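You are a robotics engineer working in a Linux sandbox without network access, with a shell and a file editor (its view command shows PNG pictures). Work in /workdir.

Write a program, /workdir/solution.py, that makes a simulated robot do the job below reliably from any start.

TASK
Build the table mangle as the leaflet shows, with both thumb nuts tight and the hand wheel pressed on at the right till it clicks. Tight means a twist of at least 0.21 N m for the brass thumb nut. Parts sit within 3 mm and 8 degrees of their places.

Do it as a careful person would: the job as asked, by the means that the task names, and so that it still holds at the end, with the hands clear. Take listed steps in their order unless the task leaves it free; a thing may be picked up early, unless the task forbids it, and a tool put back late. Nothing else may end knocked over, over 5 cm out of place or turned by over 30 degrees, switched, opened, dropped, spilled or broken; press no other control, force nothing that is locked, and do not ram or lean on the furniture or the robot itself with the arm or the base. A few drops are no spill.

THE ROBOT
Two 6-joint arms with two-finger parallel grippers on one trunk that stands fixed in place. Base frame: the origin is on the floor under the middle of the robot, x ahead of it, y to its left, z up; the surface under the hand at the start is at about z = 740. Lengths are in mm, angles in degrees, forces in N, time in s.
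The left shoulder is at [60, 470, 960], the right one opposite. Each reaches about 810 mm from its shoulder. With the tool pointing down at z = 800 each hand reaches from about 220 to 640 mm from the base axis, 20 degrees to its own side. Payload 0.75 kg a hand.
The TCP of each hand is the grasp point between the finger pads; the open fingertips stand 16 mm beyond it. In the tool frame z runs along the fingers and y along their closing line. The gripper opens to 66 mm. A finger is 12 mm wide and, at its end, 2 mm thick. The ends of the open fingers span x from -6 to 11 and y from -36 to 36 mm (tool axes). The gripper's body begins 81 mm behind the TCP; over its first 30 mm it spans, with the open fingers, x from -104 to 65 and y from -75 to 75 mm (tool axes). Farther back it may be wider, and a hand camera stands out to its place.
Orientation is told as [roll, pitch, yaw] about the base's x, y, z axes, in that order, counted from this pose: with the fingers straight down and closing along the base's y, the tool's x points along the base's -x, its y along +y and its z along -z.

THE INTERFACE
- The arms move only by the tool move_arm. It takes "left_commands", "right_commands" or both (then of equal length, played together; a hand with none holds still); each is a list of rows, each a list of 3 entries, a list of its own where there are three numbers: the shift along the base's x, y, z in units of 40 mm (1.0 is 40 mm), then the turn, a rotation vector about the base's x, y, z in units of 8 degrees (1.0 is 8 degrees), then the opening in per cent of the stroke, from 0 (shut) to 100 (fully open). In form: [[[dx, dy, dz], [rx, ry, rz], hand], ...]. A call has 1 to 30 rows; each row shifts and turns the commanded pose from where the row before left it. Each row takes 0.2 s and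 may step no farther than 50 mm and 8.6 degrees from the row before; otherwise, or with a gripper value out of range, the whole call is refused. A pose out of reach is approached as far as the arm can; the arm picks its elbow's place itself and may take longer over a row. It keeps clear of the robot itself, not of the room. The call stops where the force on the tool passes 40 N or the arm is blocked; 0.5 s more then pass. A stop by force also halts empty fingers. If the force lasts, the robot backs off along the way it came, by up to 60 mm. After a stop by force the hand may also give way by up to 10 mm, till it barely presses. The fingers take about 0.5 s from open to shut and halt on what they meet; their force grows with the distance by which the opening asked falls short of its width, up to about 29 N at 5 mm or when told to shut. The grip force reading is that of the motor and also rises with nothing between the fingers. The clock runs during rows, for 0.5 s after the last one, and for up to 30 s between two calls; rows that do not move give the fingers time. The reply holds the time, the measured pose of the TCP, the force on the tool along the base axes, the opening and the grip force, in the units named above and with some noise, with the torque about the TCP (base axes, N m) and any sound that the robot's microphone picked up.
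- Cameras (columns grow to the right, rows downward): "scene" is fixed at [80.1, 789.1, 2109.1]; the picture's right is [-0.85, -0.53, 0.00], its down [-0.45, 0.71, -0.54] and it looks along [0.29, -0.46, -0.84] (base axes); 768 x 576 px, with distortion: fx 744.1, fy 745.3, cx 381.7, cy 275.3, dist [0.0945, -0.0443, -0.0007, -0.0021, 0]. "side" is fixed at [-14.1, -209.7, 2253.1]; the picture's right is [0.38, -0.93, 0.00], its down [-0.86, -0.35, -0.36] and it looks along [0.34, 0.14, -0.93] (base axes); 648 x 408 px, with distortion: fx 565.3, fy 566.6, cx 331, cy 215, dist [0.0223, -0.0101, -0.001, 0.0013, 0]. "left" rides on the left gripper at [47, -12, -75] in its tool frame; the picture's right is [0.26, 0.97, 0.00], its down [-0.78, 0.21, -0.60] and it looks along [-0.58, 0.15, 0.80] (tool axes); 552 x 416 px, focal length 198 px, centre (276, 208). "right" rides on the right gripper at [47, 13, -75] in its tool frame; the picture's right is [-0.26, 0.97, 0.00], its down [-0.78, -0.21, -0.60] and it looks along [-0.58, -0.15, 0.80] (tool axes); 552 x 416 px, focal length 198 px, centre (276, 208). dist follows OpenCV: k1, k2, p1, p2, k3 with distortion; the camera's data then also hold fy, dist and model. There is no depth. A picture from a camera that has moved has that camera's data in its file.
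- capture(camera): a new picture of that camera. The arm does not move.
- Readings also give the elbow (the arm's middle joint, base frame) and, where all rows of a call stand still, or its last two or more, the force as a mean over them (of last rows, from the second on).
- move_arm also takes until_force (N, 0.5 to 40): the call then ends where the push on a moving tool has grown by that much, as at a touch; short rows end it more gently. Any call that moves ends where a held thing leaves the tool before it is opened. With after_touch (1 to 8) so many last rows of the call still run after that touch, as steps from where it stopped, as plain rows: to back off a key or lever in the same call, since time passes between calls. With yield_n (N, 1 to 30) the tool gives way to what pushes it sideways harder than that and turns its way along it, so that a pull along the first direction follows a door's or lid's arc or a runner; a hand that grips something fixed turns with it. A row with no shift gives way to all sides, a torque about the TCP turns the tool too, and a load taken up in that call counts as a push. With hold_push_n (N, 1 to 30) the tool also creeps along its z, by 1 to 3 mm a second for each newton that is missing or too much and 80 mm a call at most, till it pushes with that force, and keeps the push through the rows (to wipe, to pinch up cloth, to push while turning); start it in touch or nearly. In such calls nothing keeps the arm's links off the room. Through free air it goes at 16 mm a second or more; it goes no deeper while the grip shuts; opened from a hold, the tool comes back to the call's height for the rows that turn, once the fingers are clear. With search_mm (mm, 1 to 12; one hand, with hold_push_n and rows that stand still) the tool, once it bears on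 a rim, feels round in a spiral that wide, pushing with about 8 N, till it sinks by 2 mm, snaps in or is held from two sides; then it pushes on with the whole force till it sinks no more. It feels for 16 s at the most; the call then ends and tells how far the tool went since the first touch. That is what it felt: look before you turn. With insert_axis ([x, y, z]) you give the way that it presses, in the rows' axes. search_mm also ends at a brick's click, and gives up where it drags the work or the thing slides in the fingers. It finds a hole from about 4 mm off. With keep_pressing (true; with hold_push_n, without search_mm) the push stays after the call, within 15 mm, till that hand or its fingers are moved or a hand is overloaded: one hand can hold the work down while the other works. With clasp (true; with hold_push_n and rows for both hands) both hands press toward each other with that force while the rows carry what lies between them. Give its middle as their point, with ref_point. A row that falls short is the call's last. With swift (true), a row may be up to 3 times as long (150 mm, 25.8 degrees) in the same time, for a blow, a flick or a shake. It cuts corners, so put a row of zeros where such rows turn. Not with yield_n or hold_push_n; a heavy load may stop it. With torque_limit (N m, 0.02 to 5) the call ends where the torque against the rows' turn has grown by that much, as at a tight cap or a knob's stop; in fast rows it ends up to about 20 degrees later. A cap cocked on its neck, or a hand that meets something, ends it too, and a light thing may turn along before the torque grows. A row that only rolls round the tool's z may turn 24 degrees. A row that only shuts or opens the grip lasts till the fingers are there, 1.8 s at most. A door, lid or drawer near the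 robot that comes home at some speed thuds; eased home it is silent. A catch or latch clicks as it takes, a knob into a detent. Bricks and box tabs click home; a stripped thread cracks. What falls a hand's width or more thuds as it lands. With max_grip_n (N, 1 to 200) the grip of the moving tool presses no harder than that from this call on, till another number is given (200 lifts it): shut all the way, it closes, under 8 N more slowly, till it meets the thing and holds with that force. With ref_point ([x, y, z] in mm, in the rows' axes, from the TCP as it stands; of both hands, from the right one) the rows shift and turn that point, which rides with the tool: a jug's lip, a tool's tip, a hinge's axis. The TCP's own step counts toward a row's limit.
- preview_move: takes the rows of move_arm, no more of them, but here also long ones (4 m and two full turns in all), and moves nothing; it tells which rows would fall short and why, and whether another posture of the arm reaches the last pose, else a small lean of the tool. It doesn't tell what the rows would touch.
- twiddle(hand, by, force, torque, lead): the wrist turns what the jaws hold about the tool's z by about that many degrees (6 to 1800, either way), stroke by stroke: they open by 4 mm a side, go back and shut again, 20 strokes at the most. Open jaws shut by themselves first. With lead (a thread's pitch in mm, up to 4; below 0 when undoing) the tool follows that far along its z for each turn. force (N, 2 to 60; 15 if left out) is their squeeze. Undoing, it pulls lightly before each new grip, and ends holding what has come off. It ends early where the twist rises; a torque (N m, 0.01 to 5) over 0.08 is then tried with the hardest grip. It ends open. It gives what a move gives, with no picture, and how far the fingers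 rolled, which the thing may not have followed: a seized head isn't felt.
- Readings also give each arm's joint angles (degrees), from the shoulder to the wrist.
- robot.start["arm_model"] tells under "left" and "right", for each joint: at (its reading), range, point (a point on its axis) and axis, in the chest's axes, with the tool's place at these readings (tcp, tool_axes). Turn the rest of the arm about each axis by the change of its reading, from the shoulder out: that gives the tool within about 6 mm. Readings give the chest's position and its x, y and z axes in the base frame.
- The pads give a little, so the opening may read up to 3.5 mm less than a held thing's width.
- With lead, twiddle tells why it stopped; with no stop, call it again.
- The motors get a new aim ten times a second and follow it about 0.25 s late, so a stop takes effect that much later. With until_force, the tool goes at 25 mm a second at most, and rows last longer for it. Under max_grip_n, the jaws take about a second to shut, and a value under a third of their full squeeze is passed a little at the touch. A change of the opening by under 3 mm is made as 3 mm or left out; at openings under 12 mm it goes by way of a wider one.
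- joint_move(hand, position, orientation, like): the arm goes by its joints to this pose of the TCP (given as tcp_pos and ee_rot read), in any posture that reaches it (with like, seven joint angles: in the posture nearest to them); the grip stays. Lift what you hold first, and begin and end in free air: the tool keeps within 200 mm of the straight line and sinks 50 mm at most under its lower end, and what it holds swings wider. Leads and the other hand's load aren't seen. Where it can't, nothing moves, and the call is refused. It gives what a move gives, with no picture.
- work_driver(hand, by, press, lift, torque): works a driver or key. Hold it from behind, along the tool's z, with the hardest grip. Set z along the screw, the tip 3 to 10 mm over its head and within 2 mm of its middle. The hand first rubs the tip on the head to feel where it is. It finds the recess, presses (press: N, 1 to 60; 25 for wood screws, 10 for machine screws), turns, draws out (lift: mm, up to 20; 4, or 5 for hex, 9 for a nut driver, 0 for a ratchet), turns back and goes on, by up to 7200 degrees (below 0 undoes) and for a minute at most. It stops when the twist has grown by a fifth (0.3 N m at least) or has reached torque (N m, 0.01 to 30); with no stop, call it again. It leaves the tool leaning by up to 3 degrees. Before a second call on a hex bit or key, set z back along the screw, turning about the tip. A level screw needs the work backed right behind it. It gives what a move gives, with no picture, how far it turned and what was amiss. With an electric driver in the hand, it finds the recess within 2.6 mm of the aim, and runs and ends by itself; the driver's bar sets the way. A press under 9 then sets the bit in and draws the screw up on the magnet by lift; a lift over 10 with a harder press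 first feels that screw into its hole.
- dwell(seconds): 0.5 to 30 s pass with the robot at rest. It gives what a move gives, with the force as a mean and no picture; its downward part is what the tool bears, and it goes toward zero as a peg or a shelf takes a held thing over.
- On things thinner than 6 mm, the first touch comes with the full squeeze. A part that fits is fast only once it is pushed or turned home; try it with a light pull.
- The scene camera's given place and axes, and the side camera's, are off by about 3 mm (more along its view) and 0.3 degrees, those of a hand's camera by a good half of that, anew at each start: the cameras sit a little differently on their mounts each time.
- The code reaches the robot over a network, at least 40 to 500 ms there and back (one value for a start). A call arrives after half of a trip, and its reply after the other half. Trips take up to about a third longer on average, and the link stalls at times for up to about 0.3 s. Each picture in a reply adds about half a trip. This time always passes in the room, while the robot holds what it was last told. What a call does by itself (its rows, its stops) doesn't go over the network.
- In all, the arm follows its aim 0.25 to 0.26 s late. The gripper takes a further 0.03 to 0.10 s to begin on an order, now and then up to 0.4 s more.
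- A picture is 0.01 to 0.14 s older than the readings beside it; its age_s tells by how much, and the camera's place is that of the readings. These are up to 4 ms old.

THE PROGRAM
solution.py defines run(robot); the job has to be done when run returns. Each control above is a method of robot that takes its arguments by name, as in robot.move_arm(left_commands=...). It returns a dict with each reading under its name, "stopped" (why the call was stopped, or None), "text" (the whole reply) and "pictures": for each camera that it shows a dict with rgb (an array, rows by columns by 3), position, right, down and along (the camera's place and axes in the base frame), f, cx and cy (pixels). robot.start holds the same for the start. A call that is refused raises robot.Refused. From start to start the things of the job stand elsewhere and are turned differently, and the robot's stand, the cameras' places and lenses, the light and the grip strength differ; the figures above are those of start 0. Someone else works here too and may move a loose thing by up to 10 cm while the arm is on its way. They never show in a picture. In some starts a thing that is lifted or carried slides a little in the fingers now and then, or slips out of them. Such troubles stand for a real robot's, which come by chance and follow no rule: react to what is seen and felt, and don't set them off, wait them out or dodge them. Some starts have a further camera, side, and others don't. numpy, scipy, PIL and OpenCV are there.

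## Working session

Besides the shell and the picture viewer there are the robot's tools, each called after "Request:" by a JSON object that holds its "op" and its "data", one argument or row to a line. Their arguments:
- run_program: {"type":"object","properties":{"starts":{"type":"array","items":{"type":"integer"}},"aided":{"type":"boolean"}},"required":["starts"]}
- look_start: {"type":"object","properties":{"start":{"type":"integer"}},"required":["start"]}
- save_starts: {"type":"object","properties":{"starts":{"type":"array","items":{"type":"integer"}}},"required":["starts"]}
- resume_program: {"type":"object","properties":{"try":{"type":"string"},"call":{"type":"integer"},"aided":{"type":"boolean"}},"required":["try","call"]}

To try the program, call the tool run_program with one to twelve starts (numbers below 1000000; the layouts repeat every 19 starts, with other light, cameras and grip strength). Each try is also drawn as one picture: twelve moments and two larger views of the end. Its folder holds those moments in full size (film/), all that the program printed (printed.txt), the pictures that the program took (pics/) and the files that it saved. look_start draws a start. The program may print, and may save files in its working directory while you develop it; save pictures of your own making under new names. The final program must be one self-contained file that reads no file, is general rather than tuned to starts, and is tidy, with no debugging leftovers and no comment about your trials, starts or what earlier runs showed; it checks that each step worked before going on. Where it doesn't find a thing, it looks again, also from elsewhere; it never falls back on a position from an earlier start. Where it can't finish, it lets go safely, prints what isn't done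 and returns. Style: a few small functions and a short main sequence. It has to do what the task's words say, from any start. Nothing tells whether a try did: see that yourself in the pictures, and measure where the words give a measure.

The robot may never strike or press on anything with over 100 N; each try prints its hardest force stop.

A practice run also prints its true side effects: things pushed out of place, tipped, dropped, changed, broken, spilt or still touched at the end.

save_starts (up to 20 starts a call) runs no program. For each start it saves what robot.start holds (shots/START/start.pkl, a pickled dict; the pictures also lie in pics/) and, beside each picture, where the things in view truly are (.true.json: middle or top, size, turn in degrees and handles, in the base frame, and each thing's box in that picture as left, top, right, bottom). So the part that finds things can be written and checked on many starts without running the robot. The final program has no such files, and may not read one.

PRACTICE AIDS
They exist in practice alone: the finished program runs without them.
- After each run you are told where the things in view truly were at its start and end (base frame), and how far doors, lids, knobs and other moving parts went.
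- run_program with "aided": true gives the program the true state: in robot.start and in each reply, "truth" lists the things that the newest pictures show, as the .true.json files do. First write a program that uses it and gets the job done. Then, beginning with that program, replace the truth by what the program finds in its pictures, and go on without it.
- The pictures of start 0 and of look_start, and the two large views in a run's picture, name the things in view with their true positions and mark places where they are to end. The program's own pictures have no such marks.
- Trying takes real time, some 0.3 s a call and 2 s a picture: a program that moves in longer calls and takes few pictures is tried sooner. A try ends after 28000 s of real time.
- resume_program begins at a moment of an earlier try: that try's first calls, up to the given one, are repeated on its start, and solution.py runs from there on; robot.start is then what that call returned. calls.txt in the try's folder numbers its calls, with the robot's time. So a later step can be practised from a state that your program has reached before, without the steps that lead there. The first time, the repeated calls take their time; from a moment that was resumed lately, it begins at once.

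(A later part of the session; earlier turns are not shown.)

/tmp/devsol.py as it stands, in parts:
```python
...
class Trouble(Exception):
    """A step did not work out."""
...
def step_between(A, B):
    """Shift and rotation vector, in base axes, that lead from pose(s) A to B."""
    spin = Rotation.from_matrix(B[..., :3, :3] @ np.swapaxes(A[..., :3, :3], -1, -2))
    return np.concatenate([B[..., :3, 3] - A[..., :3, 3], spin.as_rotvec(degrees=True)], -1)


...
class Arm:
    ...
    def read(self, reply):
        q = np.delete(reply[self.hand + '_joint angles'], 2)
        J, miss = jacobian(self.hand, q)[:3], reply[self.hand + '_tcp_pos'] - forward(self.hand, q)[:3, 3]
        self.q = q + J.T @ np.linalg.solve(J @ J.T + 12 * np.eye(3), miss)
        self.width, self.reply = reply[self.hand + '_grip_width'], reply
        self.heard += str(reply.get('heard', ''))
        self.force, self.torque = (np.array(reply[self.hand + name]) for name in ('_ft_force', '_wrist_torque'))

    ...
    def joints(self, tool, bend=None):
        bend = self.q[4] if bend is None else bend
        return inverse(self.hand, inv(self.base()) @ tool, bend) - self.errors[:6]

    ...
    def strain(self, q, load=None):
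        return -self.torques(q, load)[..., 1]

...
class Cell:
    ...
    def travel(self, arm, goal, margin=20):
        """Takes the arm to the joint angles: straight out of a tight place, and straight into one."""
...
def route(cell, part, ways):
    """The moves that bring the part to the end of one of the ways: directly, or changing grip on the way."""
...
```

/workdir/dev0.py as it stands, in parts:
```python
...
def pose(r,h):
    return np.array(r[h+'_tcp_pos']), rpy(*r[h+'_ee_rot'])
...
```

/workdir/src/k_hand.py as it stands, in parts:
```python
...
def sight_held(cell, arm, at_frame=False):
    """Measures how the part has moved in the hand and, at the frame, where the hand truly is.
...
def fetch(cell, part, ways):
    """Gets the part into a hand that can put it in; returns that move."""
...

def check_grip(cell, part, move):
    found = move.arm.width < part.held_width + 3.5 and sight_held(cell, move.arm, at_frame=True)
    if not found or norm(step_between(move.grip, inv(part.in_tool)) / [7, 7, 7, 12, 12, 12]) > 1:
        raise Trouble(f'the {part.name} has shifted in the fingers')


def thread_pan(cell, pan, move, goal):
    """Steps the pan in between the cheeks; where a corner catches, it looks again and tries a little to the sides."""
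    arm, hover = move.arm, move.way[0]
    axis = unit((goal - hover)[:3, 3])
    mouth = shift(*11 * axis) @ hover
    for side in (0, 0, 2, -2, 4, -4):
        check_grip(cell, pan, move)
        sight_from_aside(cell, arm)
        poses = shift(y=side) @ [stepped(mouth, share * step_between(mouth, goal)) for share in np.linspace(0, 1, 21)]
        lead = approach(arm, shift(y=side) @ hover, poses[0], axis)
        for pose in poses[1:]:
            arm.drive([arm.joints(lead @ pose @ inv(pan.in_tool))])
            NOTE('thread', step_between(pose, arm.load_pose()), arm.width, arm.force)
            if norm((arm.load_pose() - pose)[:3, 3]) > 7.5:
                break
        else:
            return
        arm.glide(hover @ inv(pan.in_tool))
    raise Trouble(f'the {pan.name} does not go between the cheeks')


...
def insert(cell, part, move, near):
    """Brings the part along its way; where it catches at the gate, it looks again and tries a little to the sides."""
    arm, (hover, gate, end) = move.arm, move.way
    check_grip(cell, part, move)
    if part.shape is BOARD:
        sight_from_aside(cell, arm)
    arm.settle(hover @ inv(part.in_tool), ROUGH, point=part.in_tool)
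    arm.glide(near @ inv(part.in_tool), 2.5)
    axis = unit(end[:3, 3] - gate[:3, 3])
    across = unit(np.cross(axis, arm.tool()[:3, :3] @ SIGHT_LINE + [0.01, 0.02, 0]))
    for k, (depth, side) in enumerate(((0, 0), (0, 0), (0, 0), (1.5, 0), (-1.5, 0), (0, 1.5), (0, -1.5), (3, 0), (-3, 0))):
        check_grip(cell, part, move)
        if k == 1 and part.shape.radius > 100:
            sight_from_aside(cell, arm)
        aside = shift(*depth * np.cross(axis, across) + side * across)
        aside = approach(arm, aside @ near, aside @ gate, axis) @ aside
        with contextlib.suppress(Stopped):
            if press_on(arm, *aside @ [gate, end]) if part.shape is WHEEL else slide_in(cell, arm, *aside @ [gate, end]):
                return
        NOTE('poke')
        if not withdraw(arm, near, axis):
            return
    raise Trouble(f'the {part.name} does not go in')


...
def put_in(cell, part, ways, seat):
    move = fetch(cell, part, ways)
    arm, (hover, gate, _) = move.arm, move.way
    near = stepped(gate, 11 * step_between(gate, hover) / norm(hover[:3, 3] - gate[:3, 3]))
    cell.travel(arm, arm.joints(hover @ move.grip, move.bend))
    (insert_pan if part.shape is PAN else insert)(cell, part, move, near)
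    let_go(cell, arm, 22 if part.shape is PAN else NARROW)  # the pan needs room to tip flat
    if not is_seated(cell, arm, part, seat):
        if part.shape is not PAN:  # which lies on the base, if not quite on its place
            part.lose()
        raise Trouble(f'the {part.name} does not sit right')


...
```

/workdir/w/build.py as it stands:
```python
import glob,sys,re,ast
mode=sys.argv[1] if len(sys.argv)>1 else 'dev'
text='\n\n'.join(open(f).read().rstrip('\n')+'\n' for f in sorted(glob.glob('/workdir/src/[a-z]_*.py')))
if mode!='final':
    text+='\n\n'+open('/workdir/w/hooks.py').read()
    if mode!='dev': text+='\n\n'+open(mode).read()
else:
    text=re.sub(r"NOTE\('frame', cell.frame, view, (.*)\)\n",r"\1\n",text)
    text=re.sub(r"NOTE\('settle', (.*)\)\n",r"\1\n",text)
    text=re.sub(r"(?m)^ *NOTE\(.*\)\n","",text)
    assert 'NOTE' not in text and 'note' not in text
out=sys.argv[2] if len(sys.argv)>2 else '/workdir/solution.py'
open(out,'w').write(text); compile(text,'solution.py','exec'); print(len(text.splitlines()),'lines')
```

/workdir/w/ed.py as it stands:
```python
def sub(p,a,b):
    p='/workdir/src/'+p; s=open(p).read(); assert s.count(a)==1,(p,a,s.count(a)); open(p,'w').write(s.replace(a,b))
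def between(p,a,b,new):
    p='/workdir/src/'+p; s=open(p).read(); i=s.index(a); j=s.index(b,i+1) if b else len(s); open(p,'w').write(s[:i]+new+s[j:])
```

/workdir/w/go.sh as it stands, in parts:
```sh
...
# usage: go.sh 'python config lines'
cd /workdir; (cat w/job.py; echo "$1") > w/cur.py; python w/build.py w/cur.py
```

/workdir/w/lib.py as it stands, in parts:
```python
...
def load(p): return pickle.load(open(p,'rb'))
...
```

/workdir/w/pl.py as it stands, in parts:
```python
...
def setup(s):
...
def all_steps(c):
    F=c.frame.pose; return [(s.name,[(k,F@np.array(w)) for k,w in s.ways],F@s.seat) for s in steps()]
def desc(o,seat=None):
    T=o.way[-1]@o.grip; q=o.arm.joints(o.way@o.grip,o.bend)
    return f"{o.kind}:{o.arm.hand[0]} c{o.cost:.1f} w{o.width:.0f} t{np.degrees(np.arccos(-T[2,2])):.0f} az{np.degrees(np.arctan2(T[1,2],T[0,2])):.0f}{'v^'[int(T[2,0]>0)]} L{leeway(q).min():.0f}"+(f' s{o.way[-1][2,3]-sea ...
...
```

```bash
cd /workdir && cat src/g_parts.py | sed -n 1,139p
```

```text
# ---------------------------------------------------------------- how parts are held and where they go

PAD = 3  # the middle of the pads, along the tool's x
PAN_TIPS = {0: 0, 8: 0.6, 16: 1.8, 24: 2.7}  # angles at which the pan may be set down, and how far it slides back as it tips flat


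class Part(Body):
    """A loose part.

    Its turns are the rotations that leave it the same, its look-alikes those that nearly do. Its play is how far
    it may be off as it enters its seat, its clearness how well its edges show, its squeeze the grip it bears."""

    def __init__(self, name, shape, turns, *grips, weight=0, play=1.2, clearness=1, squeeze=200, look_alikes=(0,)):
        super().__init__(shape)
        self.name, self.turns, self.look_alikes = name, np.array(turns), turn(Z, look_alikes)
        self.weight, self.play, self.clearness, self.squeeze = weight, play, clearness, squeeze
        self.lifting_reach = 730 - 27 * weight
        self.rests = [shift(z=28), shift(z=20)] if shape in ROLLERS else resting_poses(shape)
        self.in_tool, self.tracing, self.held_width = None, None, 0
        self.seated, self.last_seen, self.turns_done = False, None, 0
        poses, widths, costs = map(np.array, zip(*itertools.chain(*grips)))
        free = hand_gap('left', poses, np.minimum(widths + 10, STROKE), [Body(shape, np.eye(4))], 5) > 2
        self.grips, self.widths, self.costs = poses[free], widths[free], costs[free]

    def lose(self):
        self.last_seen, self.pose = self.middle(), None

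    def same_as(self, pose, near):
        """Of the poses that leave the part as the given one does, that which is turned least against near."""
        return min(pose @ self.turns, key=lambda T: norm(step_between(near, T)[3:]))

    def all_grips(self):
        """Pose, width and cost of each grip, and the room that the hand needs with it."""
        return self.grips, self.widths, self.costs, np.full(len(self.grips), 1.5)


def resting_poses(shape):
    """The different poses in which the shape can lie on a table, the upright one first."""
    centre = np.average([hull.points.mean(0) for hull in shape.hulls], 0, [hull.volume for hull in shape.hulls])
    planes = ConvexHull(np.vstack([hull.points for hull in shape.hulls])).equations
    downs, heights, rests = planes[:, :3], -planes @ np.r_[centre, 1], {}
    stable = ((downs @ downs.T) * heights[:, None] < heights + 0.01).all(1) & (heights < 30)
    for i in sorted(np.flatnonzero(stable), key=lambda i: downs[i] @ [-0.01, 0, 1]):
        if all(abs(heights[i] - height) > 0.02 for height in rests):
            lean = Rotation.align_vectors([0, 0, -1], downs[i])[0].as_rotvec(degrees=True)
            rests[heights[i]] = pose_of(np.r_[0, 0, heights[i], lean]) @ shift(*-centre)
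    return list(rests.values())


def pinches(axis, width, spots, depths=((5, 0), (10, 0.5)), spins=(0,)):
    """Tool pose, width and cost of each way to pinch along the axis, at each spot (x, y, z, cost)."""
    facing = (turn(Z, -90), np.eye(4), turn(X, 90))[axis]
    return [(turn(Z, spin) @ shift(x, y, z) @ facing @ turn(Y, lean) @ turn(Z, roll) @ shift(-PAD, 0, -depth),
             width, cost + extra)
            for (x, y, z, cost), (depth, extra), spin in itertools.product(spots, depths, spins)
            for lean in np.arange(0, 360, 6) for roll in (0, 180)]


def along_y(x, z, places, cost=0):
    """Spots along a long part; they cost more away from its middle."""
    return [(x, y, z, cost + (y / 35) ** 2) for y in places]


def hand_gap(hand, tools, widths, bodies, far):
    """Least distance of the hand from the bodies, at each tool pose and opening."""
    return np.min([gaps(shape, poses, bodies, spacing, far) for shape, poses, spacing in hand_pieces(hand, tools, widths)], axis=0)


def make_parts():
    half, upright, lying = turn(Z, [0, 180]), turn(Z, np.arange(0, 360, 10)), turn(Y, np.arange(0, 360, 8))
    middle, pan, board = (-30, -15, 0, 15, 30), (-55, -35, -15, 0, 15, 35, 55), (-45, -25, 0, 25, 45)
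    crosswise = pinches(X, 35.7, along_y(0, 12.5, (-10.5, 10.5), 3), ((5, 0),))
    pairs = [part for _ in range(2) for part in (
        Part('bearing', BEARING, half, pinches(Y, 25, [(0, 0, 10, 0), (-9, 0, 13, 0.4), (-12, 0, 19, 0.9)]), crosswise, play=2.5),
        Part('pressure block', BLOCK, half, pinches(Y, 25, [(0, 0, 12.5, 0), (-9, 0, 12.5, 0.5)]), crosswise, play=2.5),
        Part('buffer', BUFFER, [*upright, *(upright @ shift(z=24.4) @ turn(Y, 180))],
             pinches(Y, 21.6, [(0, 0, 14, 0), (0, 0, 19, 0.6)], spins=(0, 5)),
             pinches(Z, 24.4, [(0, 0, 12.2, 4)], ((11, 0),)), play=1.5, squeeze=10),
        Part('thumb nut', NUT, upright, pinches(Y, 27, [(0, 0, 12, 0)]), pinches(Y, 27, [(0, 0, 7.5, 4)], ((13, 0),)),
             pinches(Z, 17.1, [(0, 0, 8.5, 4)], ((9, 0),))))]
    return [Part('grey roller', GREY_ROLLER, lying, pinches(X, 40, along_y(0, 0, middle)), weight=3.5, play=3, look_alikes=(0, 180)),
            Part('cream roller', CREAM_ROLLER, [*lying, *(half[1] @ lying)], pinches(X, 40, along_y(0, 0, middle)), weight=4, play=3),
            Part('top bar', BAR, half, pinches(X, 16, along_y(0, 18, middle)), pinches(Z, 7.7, along_y(-18, 3.8, middle, 0.5)),
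                 weight=1.5),
            Part('hand wheel', WHEEL, half[:1], pinches(Y, 23.4, [(0, 0, 13, 0), (0, 0, 14.5, 0.5)], ((14, 0),), range(0, 360, 90)),
                 *(pinches(axis, 9.4, [(41.3, 0, 4.7, 5)], ((11, 0),), range(45, 360, 45)) for axis in (X, Z)),
                 weight=0.7, look_alikes=range(0, 360, 10)),
            Part('drip pan', PAN, half, pinches(X, 2, along_y(-27.9, 16, pan), ((9, 0),)),
                 pinches(X, 57.8, along_y(0, 15, pan, 0.5)), play=2, clearness=0.75),
            Part('feed board', BOARD, half, pinches(X, 41.6, along_y(0, 8, board), ((11, 0),)),
                 pinches(Z, 11.5, along_y(-8, 5.8, board)), weight=0.7, play=1.5),
            *pairs]


def way_down(seat, gate, above, short=0):
    """Poses of a part that is lowered to its seat: clear of it, about to enter, and where it is let go."""
    return [shift(z=height) @ seat for height in (above, gate, short)]


def tipped(angle):
    """The pan, turned about its near lower edge; with its far side raised, the hand needs less reach."""
    return shift(-29) @ turn(Y, -angle) @ shift(29)


def pan_ways():
    """From the front, led by its round corners."""
    line = np.array([shift(-112, 0, 41), shift(-0.7, 0, 24), shift(z=10.5)])
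    return [(a / 12, shift(back) @ line @ tipped(a)) for a, back in PAN_TIPS.items()]


def slide_ways(side, floor, shorts):
    """Down between the posts; where the arm cannot follow all the way, the part slides the rest."""
    return [(short / 12 + (short > 80), way_down(shift(0, 95 * side, floor), 168.8 - floor, 186 - floor, short)) for short in shorts]


def buffer_ways(block):
    return [(short / 4, way_down(block @ shift(z=19.5), 27.3, 45, short)) for short in (0, 4, 8, 12)]


def roller_ways(height, gate):
    return [(abs(roll) / 30, [shift(z=218) @ turn(Y, roll), shift(z=gate) @ turn(Y, roll * (gate > 150)), shift(z=height)])
            for roll in (0, -20, 20)]


def bar_ways():
    return [(abs(a) / 6, way_down(shift(z=166.3 + 0.5 * abs(a)) @ turn(Y, a), 27, 42)) for a in (0, -5, 5, -10, 10)]


def nut_ways(side):
    return [(0, way_down(shift(-19.5 * side, 95 * side, 181.3), 12.5, 32))]


def board_ways():
    ends = [(a / 6 + short / 8, shift(-52, 0, 67.6 + 0.2 * a) @ turn(Y, a), short) for a in (0, 4, 8) for short in (0, 4, 8)]
    return [(cost, [shift(-20, 0, 38) @ T, shift(z=19) @ T, shift(z=short) @ T]) for cost, T, short in ends]


def wheel_ways(seat):
    return [(0, [seat @ shift(z=out) @ turn(Z, spin) for out in (42, 21, 0)]) for spin in range(0, 360, 10)]
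```

```bash
cd /workdir && cat > /tmp/t3.py <<'E'
import pickle,numpy as np
np.set_printoptions(precision=1,suppress=True,linewidth=200)
L=pickle.load(open('/workdir/runs/082_start179/log_00.pkl','rb'))
for n,kw,r in L[3:21]:
    if 'left_tcp_pos' in r: print(n,len(kw.get('left_commands',[])),r['t'],r['left_joint angles'],r['left_ft_force'],r['left_wrist_torque'],r['left_elbow'],r['left_grip_width'])
print(L[8][2]['text'])
E
python /tmp/t3.py
```

```text
move_arm 2 737.5 [23.5, 55.3, 0.0, 27.1, 39.2, 80.1, -64.6] [5.8, -3.2, -2.6] [0.03, 0.04, -0.02] [317.0, 358.0, 1082.0] 15.5
joint_move 0 739.2 [23.5, 55.4, 0.0, 27.8, 39.2, 79.7, -65.0] [4.6, -1.6, -3.1] [0.0, 0.05, -0.04] [317.0, 357.9, 1081.0] 15.5
move_arm 2 740.2 [24.0, 54.7, 0.0, 23.9, 38.4, 82.5, -62.0] [1.9, -0.6, -3.6] [-0.01, -0.05, 0.04] [314.8, 355.9, 1084.9] 15.5
move_arm 9 741.8 [22.7, 54.0, 0.0, 28.8, 38.4, 81.3, -62.3] [-4.0, 1.5, -4.9] [-0.03, -0.06, 0.06] [315.9, 362.9, 1088.0] 15.5
move_arm 2 742.7 [22.8, 54.0, 0.0, 28.7, 38.4, 81.3, -62.3] [-4.8, 2.1, -4.4] [-0.05, -0.06, 0.06] [316.1, 362.1, 1088.0] 15.5
joint_move 0 744.1 [22.8, 54.0, 0.0, 28.5, 38.4, 81.4, -62.3] [-3.3, 0.3, -3.8] [0.01, -0.05, 0.05] [316.1, 362.1, 1088.0] 15.5
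move_arm 2 745.1 [22.6, 54.7, 0.0, 24.1, 37.9, 84.9, -60.0] [-5.5, 2.2, -4.3] [-0.02, -0.05, 0.04] [318.1, 363.1, 1084.9] 15.5
move_arm 8 746.6 [23.0, 55.0, 0.0, 26.7, 38.1, 84.3, -59.5] [-4.0, 1.5, -2.7] [-0.26, -0.06, 0.0] [318.1, 360.9, 1082.9] 15.5
move_arm 2 747.5 [23.0, 55.0, 0.0, 26.7, 38.1, 84.3, -59.5] [-3.1, 1.5, -2.2] [-0.21, -0.07, 0.0] [318.1, 360.9, 1082.9] 15.5
joint_move 0 748.6 [23.0, 54.9, 0.0, 26.1, 37.8, 84.7, -59.2] [-2.0, 0.5, -3.0] [0.02, -0.03, -0.01] [318.0, 360.9, 1083.8] 15.5
move_arm 3 750.0 [22.6, 53.9, 0.0, 29.5, 38.0, 86.1, -59.0] [15.7, -6.1, -3.1] [0.05, 0.01, 0.0] [316.0, 364.1, 1089.0] 15.5
move_arm 5 751.6 [22.5, 53.9, 0.0, 30.8, 38.4, 85.8, -59.1] [-2.8, 0.4, -3.0] [0.02, 0.04, -0.03] [316.0, 364.1, 1089.0] 15.8
move_arm 2 752.6 [22.5, 53.9, 0.0, 30.8, 38.4, 85.8, -59.1] [-0.6, 0.9, -3.3] [0.01, 0.0, -0.03] [316.0, 364.1, 1089.0] 15.5
joint_move 0 753.8 [22.4, 54.0, 0.0, 30.7, 38.4, 85.9, -59.3] [4.3, -1.1, -1.9] [0.0, -0.03, 0.03] [317.1, 364.1, 1087.9] 15.5
move_arm 3 755.0 [21.6, 46.7, 0.0, 38.4, 38.5, 86.3, -59.9] [6.9, -2.7, -3.5] [-0.01, -0.06, 0.05] [300.9, 374.0, 1122.1] 15.5
move_arm 14 758.3 [26.9, 27.9, 0.0, 70.0, 19.6, 77.4, -12.9] [4.8, -2.2, -2.9] [0.02, 0.02, -0.01] [232.0, 383.0, 1197.1] 15.5
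joint_move 0 759.7 [32.3, 9.2, 0.0, 100.9, 0.8, 68.8, 34.4] [3.1, -1.2, -3.0] [-0.04, -0.08, 0.0] [149.7, 413.1, 1246.8] 15.5
t: 742.7
left_tcp_pos: [588.5, 114.9, 976.8]
left_ee_rot: [-5.4, -41.2, -82.6]
left_ft_force: [-4.8, 2.1, -4.4]
left_mean force: [-5.0, 2.17, -4.29]
left_wrist_torque: [-0.05, -0.06, 0.06]
left_grip_width: 15.5
left_grip_force: 32.9
left_joint angles: [22.8, 54.0, 0.0, 28.7, 38.4, 81.3, -62.3]
left_elbow: [316.1, 362.1, 1088.0]
right_tcp_pos: [390.8, -469.9, 1199.7]
right_ee_rot: [-0.1, -15.0, -0.1]
right_ft_force: [1.3, 0.2, 0.6]
right_mean force: [0.22, -0.01, 0.27]
right_wrist_torque: [-0.02, 0.06, -0.03]
right_grip_width: 30.0
right_grip_force: 0.1
right_joint angles: [0.2, -9.9, 0.0, 74.9, -0.2, 100.0, 0.2]
right_elbow: [67.2, -469.8, 1266.0]
left joints allow a turn about the tool's z of: [110.0, -230.0]
chest position: [0.4, 0.1, 959.9]
chest axes: [[1.0, 0.0, -0.0001], [0.0, 1.0, 0.0], [0.0001, 0.0, 1.0]]
stops so far: 1
```

```bash
cd /workdir && ls -d runs/07[3-6]_* | wc -l; cat > /tmp/t4.py <<'E'
import pickle,numpy as np,glob,collections
np.set_printoptions(precision=1,suppress=True,linewidth=200)
out=collections.defaultdict(list)
for run in sorted(glob.glob('/workdir/runs/07[0-6]_*'))+['/workdir/runs/081_start179']:
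    try: F=pickle.load(open(run+'/fits.pkl','rb'))
    except Exception: continue
    L=[e for f in sorted(glob.glob(run+'/log*.pkl')) for e in pickle.load(open(f,'rb')) if 'refused' not in e[2]]
    if not L or L[0][2]['t']>0: continue
    per=collections.defaultdict(list); held={}
    starts={f['n']:f for f in F if f['kind']=='held'}
    for n,(name,kw,r) in enumerate(L):
        if n in starts: held[starts[n]['view']['hand']]=starts[n]['name']
        if 'left_tcp_pos' not in r: continue
        for h in list(held):
            if r[h+'_grip_force']<4 or r[h+'_grip_width']<0.7: del held[h]
        if name=='joint_move':
            h=kw['hand']; per[held.get(h,'none')].append(r[h+'_ft_force'][2])
    print(run[-12:],{k[:8]:round(float(np.median(v)),1) for k,v in sorted(per.items())})
    for k,v in per.items(): out[k]+=v
for k,v in out.items(): print(k,len(v),np.mean(v).round(2),np.median(v),np.std(v).round(2))
E
python /tmp/t4.py | cut -c1-220
```

```text
18
075_start158 {'bearing': -1.0, 'buffer': 0.0, 'cream ro': -4.1, 'drip pan': -1.6, 'feed boa': -0.7, 'grey rol': -3.6, 'hand whe': -1.0, 'none': -0.1, 'pressure': -1.3, 'thumb nu': -1.0, 'top bar': -3.7}
075_start159 {'bearing': -0.6, 'buffer': -0.3, 'cream ro': -3.3, 'drip pan': -1.4, 'feed boa': -1.1, 'grey rol': -4.0, 'hand whe': 0.4, 'none': 0.0, 'pressure': -1.3, 'thumb nu': -1.2, 'top bar': -4.0}
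075_start160 {'bearing': -0.1, 'buffer': -0.6, 'cream ro': -4.4, 'drip pan': -1.0, 'feed boa': -1.2, 'grey rol': -3.8, 'hand whe': -0.7, 'none': -0.2, 'pressure': -1.8, 'thumb nu': -1.4, 'top bar': -4.3}
075_start161 {'bearing': -0.6, 'buffer': -0.4, 'cream ro': -3.9, 'drip pan': -0.7, 'feed boa': -1.4, 'grey rol': -3.0, 'hand whe': -0.1, 'none': -0.1, 'pressure': -0.9, 'thumb nu': -1.2, 'top bar': -4.8}
075_start162 {'bearing': -1.2, 'buffer': -0.4, 'cream ro': -3.5, 'drip pan': -2.4, 'feed boa': -1.6, 'grey rol': -3.0, 'hand whe': -0.9, 'none': -0.3, 'pressure': -1.4, 'thumb nu': -1.5, 'top bar': -4.4}
075_start163 {'bearing': -0.5, 'buffer': -0.2, 'cream ro': -2.6, 'drip pan': -0.7, 'feed boa': -0.6, 'grey rol': -3.3, 'hand whe': -0.0, 'none': -0.2, 'pressure': -1.0, 'thumb nu': -1.6, 'top bar': -4.1}
075_start164 {'bearing': -0.8, 'buffer': -0.5, 'cream ro': -4.2, 'drip pan': -1.6, 'feed boa': -0.6, 'grey rol': -3.2, 'hand whe': -0.1, 'none': 0.0, 'pressure': -1.1, 'thumb nu': -1.2, 'top bar': -4.3}
075_start165 {'bearing': -0.3, 'buffer': -0.6, 'cream ro': -4.4, 'drip pan': -0.8, 'feed boa': -1.4, 'grey rol': -3.0, 'hand whe': -1.2, 'none': -0.2, 'pressure': -0.6, 'thumb nu': -1.2, 'top bar': -4.5}
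075_start166 {'bearing': -0.8, 'buffer': -1.3, 'cream ro': -5.3, 'drip pan': -0.6, 'feed boa': -0.9, 'grey rol': -3.5, 'hand whe': -0.4, 'none': -0.1, 'pressure': -1.7, 'thumb nu': -0.9, 'top bar': -4.2}
075_start167 {'bearing': -0.5, 'buffer': -0.8, 'cream ro': -3.4, 'drip pan': -0.8, 'feed boa': -0.4, 'grey rol': -3.1, 'hand whe': -0.2, 'none': 0.1, 'pressure': -0.8, 'thumb nu': -1.0, 'top bar': -4.1}
075_start168 {'bearing': -1.4, 'buffer': -0.5, 'cream ro': -3.5, 'drip pan': -1.6, 'feed boa': -1.4, 'grey rol': -2.5, 'hand whe': -1.4, 'none': -0.2, 'pressure': -1.8, 'thumb nu': -0.7, 'top bar': -4.3}
075_start169 {'bearing': -0.7, 'buffer': -0.5, 'cream ro': -3.6, 'drip pan': -1.7, 'feed boa': -0.7, 'grey rol': -3.1, 'hand whe': 0.5, 'none': -0.2, 'pressure': -1.6, 'thumb nu': -1.9, 'top bar': -3.4}
076_start159 {'drip pan': -0.9, 'none': 0.0}
076_start161 {'drip pan': -1.2, 'none': -0.6}
076_start166 {'drip pan': -1.0, 'none': -0.2}
076_start167 {'drip pan': -2.2, 'none': 0.0}
081_start179 {'none': -0.3, 'top bar': -3.3}
none 2928 -0.17 -0.1 1.22
drip pan 171 -1.32 -1.3 1.08
bearing 125 -0.69 -0.6 0.95
top bar 76 -4.02 -4.15 1.03
grey roller 28 -3.31 -3.2 0.7
cream roller 16 -3.68 -3.95 0.82
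pressure block 108 -1.16 -1.3 0.98
buffer 105 -0.47 -0.5 0.91
thumb nut 137 -1.18 -1.3 1.03
feed board 97 -0.9 -1.0 1.05
hand wheel 44 -0.59 -0.25 1.17
```

```bash
cd /workdir && grep -n 'lifting_reach\|\.weight\b' src/*.py | grep -v 'self.weight' | cut -c1-200; cat w/pl.py; cat src/l_fasten.py src/l_rest.py; sed -n 140,254p src/h_cell.py
```

```text
src/f_arm.py:70:        energy = np.stack([link[..., 2, 3] for link in nudged], -1) @ (ARM_WEIGHTS + [0, 0, load.weight if load else 0])
src/g_parts.py:17:        self.lifting_reach = 730 - 27 * weight
src/h_cell.py:193:                root = np.linalg.cholesky(inv(inv(fit.weight) + np.diag(SIGHT_DOUBT ** 2))).T
src/l_rest.py:45:    costs = np.where(reach < roller.lifting_reach + 5 * still, astray - 36 * still, np.inf)
exec(open('/workdir/w/P.py').read())
L=load('/workdir/w/layouts.pkl'); t=time.time(); PARTS=make_parts(); print('make',time.time()-t,[(p.name,len(p.grips)) for p in PARTS[:10]])
def setup(s):
    st=load(f'/workdir/shots/{s}/start.pkl'); c=Cell(types.SimpleNamespace(start=st))
    c.frame.pose=c.table.pose=shift(*{5:(640,100),15:(640,100),1:(590,150)}.get(s,(590,100)),740)
    for a in c.arms.values(): a.q=PARKED.copy()
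    c.parts=PARTS
    for p in PARTS: p.pose=None; p.seated=False
    for t in L[s]:
        b=true_body(t); p=[p for p in PARTS if p.shape is b.shape and p.pose is None][0]; p.pose=b.pose
        if b.shape is CREAM_ROLLER: c.rest.pose=b.pose@shift(42.2,0,-28)
    c.unseen=[Body(LEAFLET_ZONE,c.frame.pose)]; return c
def all_steps(c):
    F=c.frame.pose; return [(s.name,[(k,F@np.array(w)) for k,w in s.ways],F@s.seat) for s in steps()]
def desc(o,seat=None):
    T=o.way[-1]@o.grip; q=o.arm.joints(o.way@o.grip,o.bend)
    return f"{o.kind}:{o.arm.hand[0]} c{o.cost:.1f} w{o.width:.0f} t{np.degrees(np.arccos(-T[2,2])):.0f} az{np.degrees(np.arctan2(T[1,2],T[0,2])):.0f}{'v^'[int(T[2,0]>0)]} L{leeway(q).min():.0f}"+(f' s{o.way[-1][2,3]-seat[2,3]:.0f}' if o.kind=='put' and seat is not None else '')+(' >'+desc(o.taker) if o.taker else '')
if __name__=='__main__':
  only=os.environ.get('ONLY')
  for s in map(int,sys.argv[1:]):
    c=setup(s); print('== layout',s)
    for name,ways,seat in all_steps(c):
        t=time.time(); ps=[p for p in c.parts if p.name==name and not p.seated]; p=min(ps,key=lambda p:p.pose[1,3])
        if not only or name.split()[-1] in only.split(','):
            try: txt=' | '.join(desc(m,seat) for m in route(c,p,ways))
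            except Trouble as e: txt='--------'
            print(f'{name:15s}{time.time()-t:4.1f}s',txt,flush=True)
        p.pose=seat; p.seated=True
# ---------------------------------------------------------------- screwing

PITCH, THREAD_LENGTH, STROKE_STEP, NUT_WIDTH = 1.0, 6.0, 4, 27
TIGHT = 0.27  # N m; the task's twist, with a margin for the reading


def longest_run(flags, most):
    """Indices of the longest run of true flags; of its middle, if it is longer than most."""
    runs = [list(run) for flag, run in itertools.groupby(range(len(flags)), flags.__getitem__) if flag]
    run = max(runs, key=len, default=[])
    return run[max(0, (len(run) - most) // 2):][:most]


def plan_stroke(cell, nut, seat):
    """The arm, its bend and the tool poses of the longest clockwise stroke about the stud."""
    strokes, around = [], seat @ turn(Z, -np.arange(0, 480, STROKE_STEP)) @ shift(z=13)
    nut.pose = seat
    for arm, bend, roll, tilt in itertools.product(cell.arms.values(), (1, -1), (0, 180), range(0, 90, 4)):
        tools = around @ turn(Y, 180 - tilt) @ turn(Z, roll) @ shift(-PAD, 0, -10)
        q, clear = arm.joints(tools, bend), arm.joints(shift(z=THREAD_LENGTH) @ tools @ shift(z=-BACK_OFF), bend)
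        good = ((leeway(q) > 2) & (leeway(clear) > 0) & (q[:, 2] > 27) & (q[:, 1] < 65)
                & (abs(np.gradient(q, axis=0)).max(1) < 15) & (abs(clear - q).max(1) < 45))
        if good.any():
            good[good] = cell.room(arm, q[good], NUT_WIDTH + WIDE, 4, with_other=False) > 2
            run = longest_run(good, 30)
            strokes.append((len(run) - tilt / 30, arm, bend, tools[run]))
    merit, *stroke = max(strokes, key=lambda stroke: stroke[0], default=[0])
    if merit < 6:
        raise Trouble(f'no arm can turn the {nut.name}')
    return stroke


def twist(arm, seat):
    """The torque on the hand about the stud, the friction of the joints included."""
    return arm.torque[2] + np.cross((arm.tool() - seat)[:3, 3], arm.force)[2] / 1000


def bears_twist(arm, seat, path, friction):
    """Twists the nut ever harder; returns whether it comes to resist with the torque asked."""
    arm.set_fingers(0)
    for q in path[2:14:2]:
        arm.drive([q])
        NOTE('twist', round(twist(arm, seat) - friction, 2), round(friction, 2), arm.torque[2], arm.force, arm.width)
        if twist(arm, seat) - friction > TIGHT:
            return True
    return False


def screw_down(cell, nut, seat):
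    """Turns the nut stroke by stroke; returns whether it has come down and has twice proved tight."""
    arm, bend, tools = plan_stroke(cell, nut, seat)
    NOTE('stroke', arm.hand, bend, len(tools), np.degrees(np.arccos(-tools[0, 2, 2])))
    cell.park(cell.other(arm))
    arm.set_fingers(NUT_WIDTH + WIDE, max_grip_n=nut.squeeze)

    def stroke():
        return shift(z=max(THREAD_LENGTH - PITCH * nut.turns_done, 0)) @ tools

    cell.travel(arm, arm.joints(stroke()[0] @ shift(z=-BACK_OFF), bend))
    arm.glide(stroke()[0])
    resists, proofs, frictions, met = False, 0, [0.1], True
    while proofs < 2 and met and nut.turns_done < 10:
        path = arm.joints(stroke())
        arm.settle(stroke()[0], np.array([3, 3, 3.5, 4, 4, 4]), 3)
        try:
            if resists:
                resists = bears_twist(arm, seat, path, np.median(frictions))
                proofs = (proofs + 1) * resists
            else:
                arm.drive(path[1:], fingers=0, torque_limit=TIGHT)
                resists = twist(arm, seat) > np.median(frictions) + TIGHT / 2
                frictions += [] if resists else [twist(arm, seat)]
        except Stopped:
            resists = True
        reached, met = norm(path - arm.q, axis=1).argmin(), arm.width > NUT_WIDTH - 7
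        nut.turns_done += max(reached, 3) * STROKE_STEP / 360
        NOTE('turn', round(nut.turns_done, 2), reached, round(twist(arm, seat), 2), arm.torque[2], arm.force, arm.width)
        arm.drive(path[reached::-1], fingers=NUT_WIDTH + WIDE)
    arm.glide(stroke()[0] @ shift(z=-BACK_OFF))
    if proofs == 2:
        return is_seated(cell, arm, nut, seat)
    nut.turns_done, nut.seated = 0, is_seated(cell, arm, nut, seat @ shift(z=THREAD_LENGTH / 2))
    if not nut.seated:
        nut.lose()
    return False


def fasten(cell, nut, ways, seat):
    """Sets the nut on its stud and screws it down; after any trouble, it goes on from where the nut is."""
    for _ in range(4):
        if not nut.seated:
            mount(cell, nut, ways, seat)
        try:
            if screw_down(cell, nut, seat @ shift(z=-THREAD_LENGTH)):
                return
        except Trouble as trouble:
            print(trouble)
    raise Trouble(f'the {nut.name} did not come tight')
# ---------------------------------------------------------------- bringing the rollers within reach


def set_aside(cell, part, keep_free):
    """Lays the part down near where it lies, clear of the bodies."""
    steps = grid(240, 20)
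    places = pose_of(steps) @ part.pose
    order = np.argsort(norm(steps, axis=1))
    places = places[order[is_vacant(cell, part, places[order], keep_free)]][:12]
    if not len(places):
        raise Trouble(f'there is no room to set the {part.name} aside')
    lay(cell, part, fetch(cell, part, lifts(places, part.turns[:1])))


def slide_rest(cell, riders, step):
    """Slides the rest over the table by the step, holding the nearest roller down in it."""
    handle = min(riders[1:], key=lambda roller: roller.middle()[0])
    ways = [(0, [pose_of(step) @ handle.pose @ T, handle.pose @ T]) for T in handle.turns]
    moves = Moves('slide', cell, handle, handle.all_grips(), ways, WIDE)
    found = cheapest(np.zeros(2 * len(handle.grips)), [(moves, moves.hold, moves.hold)], 20)[1]
    if not found:
        raise Trouble('no arm can slide the roller rest')
    arm = found[0].arm
    NOTE('move', found[0])
    cell.park(cell.other(arm))
    grasp(cell, handle, found[0])
    arm.load, start = None, arm.tool()
    try:
        arm.glide(pose_of(step) @ start, 4, push=np.array([0, 0, -8]))
        NOTE('slid', step_between(start, arm.tool()), step, arm.force)
    finally:
        for body in riders:
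            body.pose = shift(*step_between(start, arm.tool())[:2]) @ body.pose
        arm.drive([arm.q], fingers=handle.held_width + WIDE)
        arm.glide(arm.tool() @ shift(z=-BACK_OFF))


def bring_near(cell, roller):
    """Gets the rest to where an arm can lift the roller off it, as near to its first place as may be."""
    riders = [cell.rest] + [part for part in cell.things() if part.shape in ROLLERS and not cell.holder(part)
                            and norm(part.middle() - cell.rest.middle()) < 70]
    steps = grid(150, 5)
    reach = np.min([norm((roller.middle() - shoulder(hand))[:2] + steps[:, :2], axis=1) for hand in SIDE], axis=0)
    astray, still = norm((cell.rest.pose - cell.rest_home)[:3, 3] + steps[:, :3], axis=1), ~steps.any(1)
    costs = np.where(reach < roller.lifting_reach + 5 * still, astray - 36 * still, np.inf)
    if roller not in riders or still[costs.argmin()]:
        return

    def brushes(thing, steps):
        return np.min([gaps(body.shape, pose_of(steps * share) @ body.pose, [thing], 8)
                       for body in riders for share in (0.25, 0.5, 0.75, 1)], axis=0) < 7

    loose = [part for part in cell.things(*riders) if part in cell.parts and not part.seated]
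    for thing in cell.things(*riders):
        costs[brushes(thing, steps)] += 15 if thing in loose else np.inf
    if costs.min() == np.inf:
        raise Trouble('there is no room to slide the roller rest')
    step = steps[costs.argmin()]
    NOTE('rest step', step, [part.name for part in loose if brushes(part, step[None])])
    for part in loose:
        if brushes(part, step[None]):
            set_aside(cell, part, [Body(body.shape, pose_of(step) @ body.pose) for body in riders])
    slide_rest(cell, riders, step)
        except Stopped as stop:
            print(stop)
        return self.look(arm)

    def look(self, arm):
        """Takes a picture, once the arm has come to rest."""
        for _ in range(5):
            view = View(arm, self.robot.capture(camera=arm.hand)['pictures'][arm.hand])
            if norm((view.as_read - arm.mount)[:3, 3]) < 0.7:
                break
            arm.read(self.robot.dwell(seconds=1))
        arm.mount = stepped(arm.mount, 0.1 * step_between(arm.mount, view.as_read))
        arm.table_tone = view.balance(self.table.pose, arm.table_tone)
        return view

    def register(self, view, rough=False):
        """Corrects the view's pose by the frame's edges in it."""
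        given = self.frame, [view], self.screens(self.arms[view.hand], self.frame)
        if rough:
            fit = Fit(*given, GUESS_DOUBT, view.pose, (8, 6, 4, 3, 3, 2, 2))
        else:
            fit = cautious_fit(*given, 1.5 * SIGHT_DOUBT, 2 * SIGHT_DOUBT, view.pose)
        view.pose = self.frame.pose @ inv(fit.pose) @ view.pose
        return fit

    def calibrate(self):
        """Finds the arms' errors and the frame's pose that best explain all sightings of the frame."""
        def misses(x):
            frame = shift(*x[:3]) @ turn(Z, x[3])
            errors = dict(zip(self.arms, x[4:].reshape(2, -1)))
            out = [root @ step_between(np.eye(4), seen @ inv(frame) @ view.pose_with(errors[view.hand]))
                   for view, seen, root in self.sightings]
            return np.concatenate([*out, [x[2] - 740], x[4:] / np.tile(ERROR_DOUBT, 2)])

        pose = self.frame.pose
        x = np.r_[pose[:3, 3], step_between(np.eye(4), pose)[5], np.ravel([a.errors for a in self.arms.values()])]
        for loss in ('linear', 'soft_l1'):
            x = least_squares(misses, x, loss=loss, f_scale=2, max_nfev=5, x_scale='jac').x
        self.frame.pose = shift(*x[:3]) @ turn(Z, x[3])
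        self.table.pose = self.frame.pose
        for arm, errors in zip(self.arms.values(), x[4:].reshape(2, -1)):
            arm.errors = errors

    def sight_frame(self, view):
        """Adds a picture of the frame to the calibration, if two fits from different guesses agree."""
        guess, fits = view.pose, []
        for k in range(10):
            view.pose = fits[-1][2] if k % 2 else guess
            view.pose = cover(self.frame, view, GUESS_DOUBT * (1 + k / 8), self.random)
            fit = self.register(view, rough=True)
            fits = sorted([*fits, (fit.score, k, view.pose, fit)])
            if k and fits[-2][0] > 0.52 and norm(step_between(fits[-1][2], fits[-2][2]) / SIGHT_DOUBT) < 2:
                _, _, view.pose, fit = fits[-1]
                root = np.linalg.cholesky(inv(inv(fit.weight) + np.diag(SIGHT_DOUBT ** 2))).T
                self.sightings.append((view, inv(view.pose) @ self.frame.pose, root))
                self.calibrate()
                break
        NOTE('sight', view.hand, round(fits[-1][0], 2), len(fits), len(self.sightings))

    def spot_frame(self, views):
        """First guess of the frame's pose: where its shape covers the most green."""
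        places = np.array(list(itertools.product(range(450, 760, 10), range(-150, 300, 10), [740])))
        points = FRAME.skin(25)
        ring = carry(shift(-10), box(-90, 90, -155, 155, 0, 0))
        ring = np.vstack([np.linspace(ring[a], ring[b], 12) for a, b in ((0, 2), (2, 6), (6, 4), (4, 0))])
        green = sum(sign * sample(view.share('green'), view.pixels(places[:, None] + cloud)).mean(1)
                    for view in views for sign, cloud in ((1, points), (-1, ring)))
        self.frame.pose = self.table.pose = shift(*places[green.argmax()])
        return green.max() / len(views)

    def survey_frame(self, arm):
        """Looks at the frame in postures that differ as much as they can; from afar till the arm's errors are known."""
        points, been = carry(self.frame.pose, FRAME.skin(25)), [arm.q]

        def sameness(q):
            spread = norm((q[:, None] - np.array(been)) * [2, 1.5, 1, 0.8, 1, 0.5], axis=2)
            return -np.minimum(spread.min(1), 110) / 150 + spread[:, -1] / 800

        for _ in range(16):
            known = sum(view.hand == arm.hand for view, _, _ in self.sightings)
            if known > 8:
                return
            margin = max(35, 80 - 13 * known)
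            self.sight_frame(self.go_look(arm, points, (130 + 1.5 * margin, 270 + margin), sameness, margin, [self.frame]))
            been.append(arm.q)
        raise Trouble(f'the {arm.hand} camera does not show the frame clearly')

    def overview(self, arm, y):
        """A picture of the table around y, from high above its near edge."""
        points = np.array(list(itertools.product(range(380, 760, 60), range(y - 150, y + 151, 50), [760])))

        def slant(q):
            eye = (arm.tool(q) @ arm.camera_in_tool())[:, :3, 3]
            return norm(eye[:, :2] - [420, y], axis=1) / 600 + norm(q - arm.q, axis=1) / 1200
        return self.go_look(arm, points, (370, 450), slant, flattest=50)

    def find_frame(self):
        """Finds the frame and learns from it how far the arms' readings are off."""
        self.table.pose = shift(590, 0, 740)
        self.unseen = [Body(Shape(any=[box(330, 900, -600, 700, 700, 950), box(720, 999, -600, 700, 700, 1050)]), np.eye(4))]
        left, right = self.arms.values()
        self.park(right)
        views = []
        for y in (100, 0, 200, 300):
            views.append(self.overview(left, y))
            self.spot_frame(views)
            self.sight_frame(views[-1])
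            if self.sightings:
                break
        else:
            raise Trouble('the frame was not found')
        self.unseen = [Body(shape, self.frame.pose) for shape in (Shape(any=[box(-260, 300, -600, 600, 0, 50)]), LEAFLET_ZONE)]
        self.survey_frame(left)
        self.park(left)
        self.survey_frame(right)
```

```bash
cd /workdir && cat > /tmp/t5.py <<'E'
import sys
src=open('/workdir/w/pl.py').read(); exec(src[:src.index("if __name__")])
for s in range(19):
    for w in (1.5,3.8):
        c=setup(s)
        for name,ways,seat in all_steps(c):
            p=min([p for p in c.parts if p.name==name and not p.seated],key=lambda p:p.pose[1,3])
            if name=='top bar':
                p.weight=w
                try:
                    ms=route(c,p,ways); p.weight=3.8
                    txt=' | '.join(desc(m,seat)+' S%.1f'%m.arm.strain(m.arm.joints(m.way@m.grip,m.bend),p).max() for m in ms)
                except Trouble as e: txt='-----'
                print(s,w,p.pose[:2,3].round(),txt,flush=True); break
            p.pose=seat; p.seated=True
E
python /tmp/t5.py 2>&1 | cut -c1-250
```

```text
make 3.6731364727020264 [('grey roller', 676), ('cream roller', 752), ('top bar', 312), ('hand wheel', 986), ('drip pan', 1516), ('feed board', 1099), ('bearing', 960), ('pressure block', 720), ('buffer', 1080), ('thumb nut', 480)]
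0 1.5 [518. 349.] take:l c0.8 w16 t42 az70v L20 S9.2 | put:l c2.0 w16 t42 az-90v L14 s0 S11.2
0 3.8 [518. 349.] take:l c0.9 w16 t48 az-110v L13 S9.6 | put:l c3.8 w16 t48 az-90v L18 s0 S11.1
1 1.5 [491. 451.] take:l c1.1 w16 t24 az-91^ L30 S8.4 | put:l c1.4 w16 t24 az-90^ L9 s0 S11.0
1 3.8 [491. 451.] take:l c0.8 w16 t48 az-91v L22 S8.7 | put:l c2.9 w16 t48 az-90v L22 s0 S10.7
2 1.5 [505. 404.] take:l c0.8 w16 t42 az-85v L26 S8.6 | put:l c2.0 w16 t42 az-90v L14 s0 S11.2
2 3.8 [505. 404.] take:l c0.8 w16 t54 az-85v L21 S8.7 | put:l c3.8 w16 t54 az-90v L18 s0 S11.0
3 1.5 [470. 459.] take:l c0.8 w16 t42 az-90v L27 S8.2 | put:l c2.0 w16 t42 az-90v L14 s0 S11.2
3 3.8 [470. 459.] take:l c0.8 w16 t54 az-90v L21 S8.4 | put:l c3.8 w16 t54 az-90v L18 s0 S11.0
4 1.5 [476. 366.] take:l c0.8 w16 t42 az-86v L30 S8.0 | put:l c2.0 w16 t42 az-90v L14 s0 S11.2
4 3.8 [476. 366.] take:l c0.8 w16 t54 az-86v L25 S8.1 | put:l c3.8 w16 t54 az-90v L18 s0 S11.0
5 1.5 [526. 425.] take:l c0.9 w16 t54 az-85v L18 S9.1 | put:l c4.0 w16 t55 az-83v L8 s5 S11.7
5 3.8 [526. 425.] take:l c0.9 w16 t54 az-85v L18 S9.1 | put:l c7.0 w16 t55 az-83v L8 s5 S11.7
6 1.5 [524. 339.] take:l c0.7 w16 t42 az63v L22 S9.2 | put:l c2.1 w16 t42 az-90v L7 s0 S11.4
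6 3.8 [524. 339.] take:l c1.0 w16 t48 az-117v L9 S10.0 | put:l c3.8 w16 t48 az-90v L18 s0 S11.1
7 1.5 [540. 311.] take:l c1.0 w16 t42 az-122v L8 S10.3 | put:l c2.1 w16 t42 az-90v L7 s0 S11.4
7 3.8 [540. 311.] take:l c0.9 w16 t24 az-122^ L15 S10.1 | put:l c4.6 w16 t26 az-69^ L15 s5 S11.1
8 1.5 [481. 458.] take:l c0.8 w16 t42 az86v L26 S8.4 | put:l c2.0 w16 t42 az-90v L14 s0 S11.2
8 3.8 [481. 458.] take:l c0.8 w16 t54 az86v L20 S8.6 | put:l c3.8 w16 t54 az-90v L18 s0 S11.0
9 1.5 [473. 403.] take:l c0.8 w16 t42 az-93v L27 S8.2 | put:l c2.0 w16 t42 az-90v L14 s0 S11.2
9 3.8 [473. 403.] take:l c0.8 w16 t54 az-93v L22 S8.4 | put:l c3.8 w16 t54 az-90v L18 s0 S11.0
10 1.5 [472. 424.] take:l c0.8 w16 t42 az-95v L26 S8.3 | put:l c2.0 w16 t42 az-90v L14 s0 S11.2
10 3.8 [472. 424.] take:l c0.8 w16 t54 az-95v L20 S8.5 | put:l c3.8 w16 t54 az-90v L18 s0 S11.0
11 1.5 [478. 461.] take:l c0.8 w16 t42 az-81v L29 S8.1 | put:l c2.0 w16 t42 az-90v L14 s0 S11.2
11 3.8 [478. 461.] take:l c0.8 w16 t54 az-81v L23 S8.2 | put:l c3.8 w16 t54 az-90v L18 s0 S11.0
12 1.5 [496. 404.] take:l c0.8 w16 t42 az72v L26 S8.5 | put:l c2.0 w16 t42 az-90v L14 s0 S11.2
12 3.8 [496. 404.] take:l c0.8 w16 t54 az72v L20 S8.7 | put:l c3.8 w16 t54 az-90v L18 s0 S11.0
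13 1.5 [493. 388.] take:l c0.8 w16 t42 az-91v L26 S8.5 | put:l c2.0 w16 t42 az-90v L14 s0 S11.2
13 3.8 [493. 388.] take:l c0.8 w16 t54 az-91v L21 S8.6 | put:l c3.8 w16 t54 az-90v L18 s0 S11.0
14 1.5 [535. 453.] take:l c0.8 w16 t42 az-74v L25 S8.9 | put:l c2.0 w16 t42 az-90v L14 s0 S11.2
14 3.8 [535. 453.] take:l c0.8 w16 t54 az-74v L20 S8.9 | put:l c3.8 w16 t54 az-90v L18 s0 S11.0
15 1.5 [535. 432.] take:l c0.9 w16 t54 az-94v L12 S9.6 | put:l c4.0 w16 t55 az-83v L8 s5 S11.7
15 3.8 [535. 432.] take:l c0.9 w16 t54 az-94v L12 S9.6 | put:l c7.0 w16 t55 az-83v L8 s5 S11.7
16 1.5 [469. 373.] take:l c0.8 w16 t42 az-90v L29 S8.0 | put:l c2.0 w16 t42 az-90v L14 s0 S11.2
16 3.8 [469. 373.] take:l c0.8 w16 t54 az-90v L24 S8.2 | put:l c3.8 w16 t54 az-90v L18 s0 S11.0
17 1.5 [463. 403.] take:l c0.8 w16 t42 az-92v L29 S8.0 | put:l c2.0 w16 t42 az-90v L14 s0 S11.2
17 3.8 [463. 403.] take:l c0.8 w16 t54 az-92v L23 S8.2 | put:l c3.8 w16 t54 az-90v L18 s0 S11.0
18 1.5 [509. 468.] take:l c0.8 w16 t42 az-76v L27 S8.5 | put:l c2.0 w16 t42 az-90v L14 s0 S11.2
18 3.8 [509. 468.] take:l c0.8 w16 t54 az-76v L21 S8.6 | put:l c3.8 w16 t54 az-90v L18 s0 S11.0
```

```bash
cd /workdir && python - <<'E'
exec(open('/workdir/w/ed.py').read())
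sub('g_parts.py',"weight=1.5),","weight=3.8),")
between('k_hand.py','def check_grip(cell, part, move):','def thread_pan(','''def has_shifted(cell, part, move):
    """Looks at the held part and the frame; returns whether the part is far off the grip that the move was planned for."""
    if move.arm.width > part.held_width + 3.5 or not sight_held(cell, move.arm, at_frame=True):
        raise Trouble(f'the {part.name} has twisted in the fingers')
    return norm(step_between(move.grip, inv(part.in_tool)) / [7, 7, 7, 12, 12, 12]) > 1


def check_grip(cell, part, move):
    if has_shifted(cell, part, move):
        raise Trouble(f'the {part.name} has shifted in the fingers')


def bring(cell, part, ways):
    """Carries the part to the start of one of the ways, planning anew if it slides in the fingers; returns the move."""
    for _ in range(3):
        move = fetch(cell, part, ways)
        cell.travel(move.arm, move.arm.joints(move.way[0] @ move.grip, move.bend))
        if not has_shifted(cell, part, move):
            return move
    raise Trouble(f'the {part.name} keeps sliding in the fingers')


''')
sub('k_hand.py','''    arm, (hover, gate, end) = move.arm, move.way
    check_grip(cell, part, move)
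''','''    arm, (hover, gate, end) = move.arm, move.way
''')
sub('k_hand.py','''    move = fetch(cell, part, ways)
    arm, (hover, gate, _) = move.arm, move.way
''','''    move = bring(cell, part, ways)
    arm, (hover, gate, _) = move.arm, move.way
''')
sub('k_hand.py','''    cell.travel(arm, arm.joints(hover @ move.grip, move.bend))
    (insert_pan''','''    (insert_pan''')
E
grep -n -B2 -A4 'def thread_pan' src/k_hand.py; grep -n -A12 'def put_in' src/k_hand.py; grep -h -B3 -A3 'shifted in the' runs/07[0-5]_*/printed.txt | grep -v '^ *$' | cut -c1-200 | head -40
```

```text
305-
306-
307:def thread_pan(cell, pan, move, goal):
308-    """Steps the pan in between the cheeks; where a corner catches, it looks again and tries a little to the sides."""
309-    arm, hover = move.arm, move.way[0]
310-    axis = unit((goal - hover)[:3, 3])
311-    mouth = shift(*11 * axis) @ hover
458:def put_in(cell, part, ways, seat):
459-    move = bring(cell, part, ways)
460-    arm, (hover, gate, _) = move.arm, move.way
461-    near = stepped(gate, 11 * step_between(gate, hover) / norm(hover[:3, 3] - gate[:3, 3]))
462-    (insert_pan if part.shape is PAN else insert)(cell, part, move, near)
463-    let_go(cell, arm, 22 if part.shape is PAN else NARROW)  # the pan needs room to tip flat
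464-    if not is_seated(cell, arm, part, seat):
465-        if part.shape is not PAN:  # which lies on the base, if not quite on its place
466-            part.lose()
467-        raise Trouble(f'the {part.name} does not sit right')
468-
469-
470-def mount(cell, part, ways, seat):
```

```bash
cd /workdir && python - <<'E'
s=open('w/cur.py').read()
s+='''
_pd=put_down; _n=[0]
def put_down(c):
    _n[0]+=1
    if _n[0]>1: _pd(c)
'''
open('w/cur.py','w').write(s)
E
python w/build.py w/cur.py
```

```text
2428 lines
```

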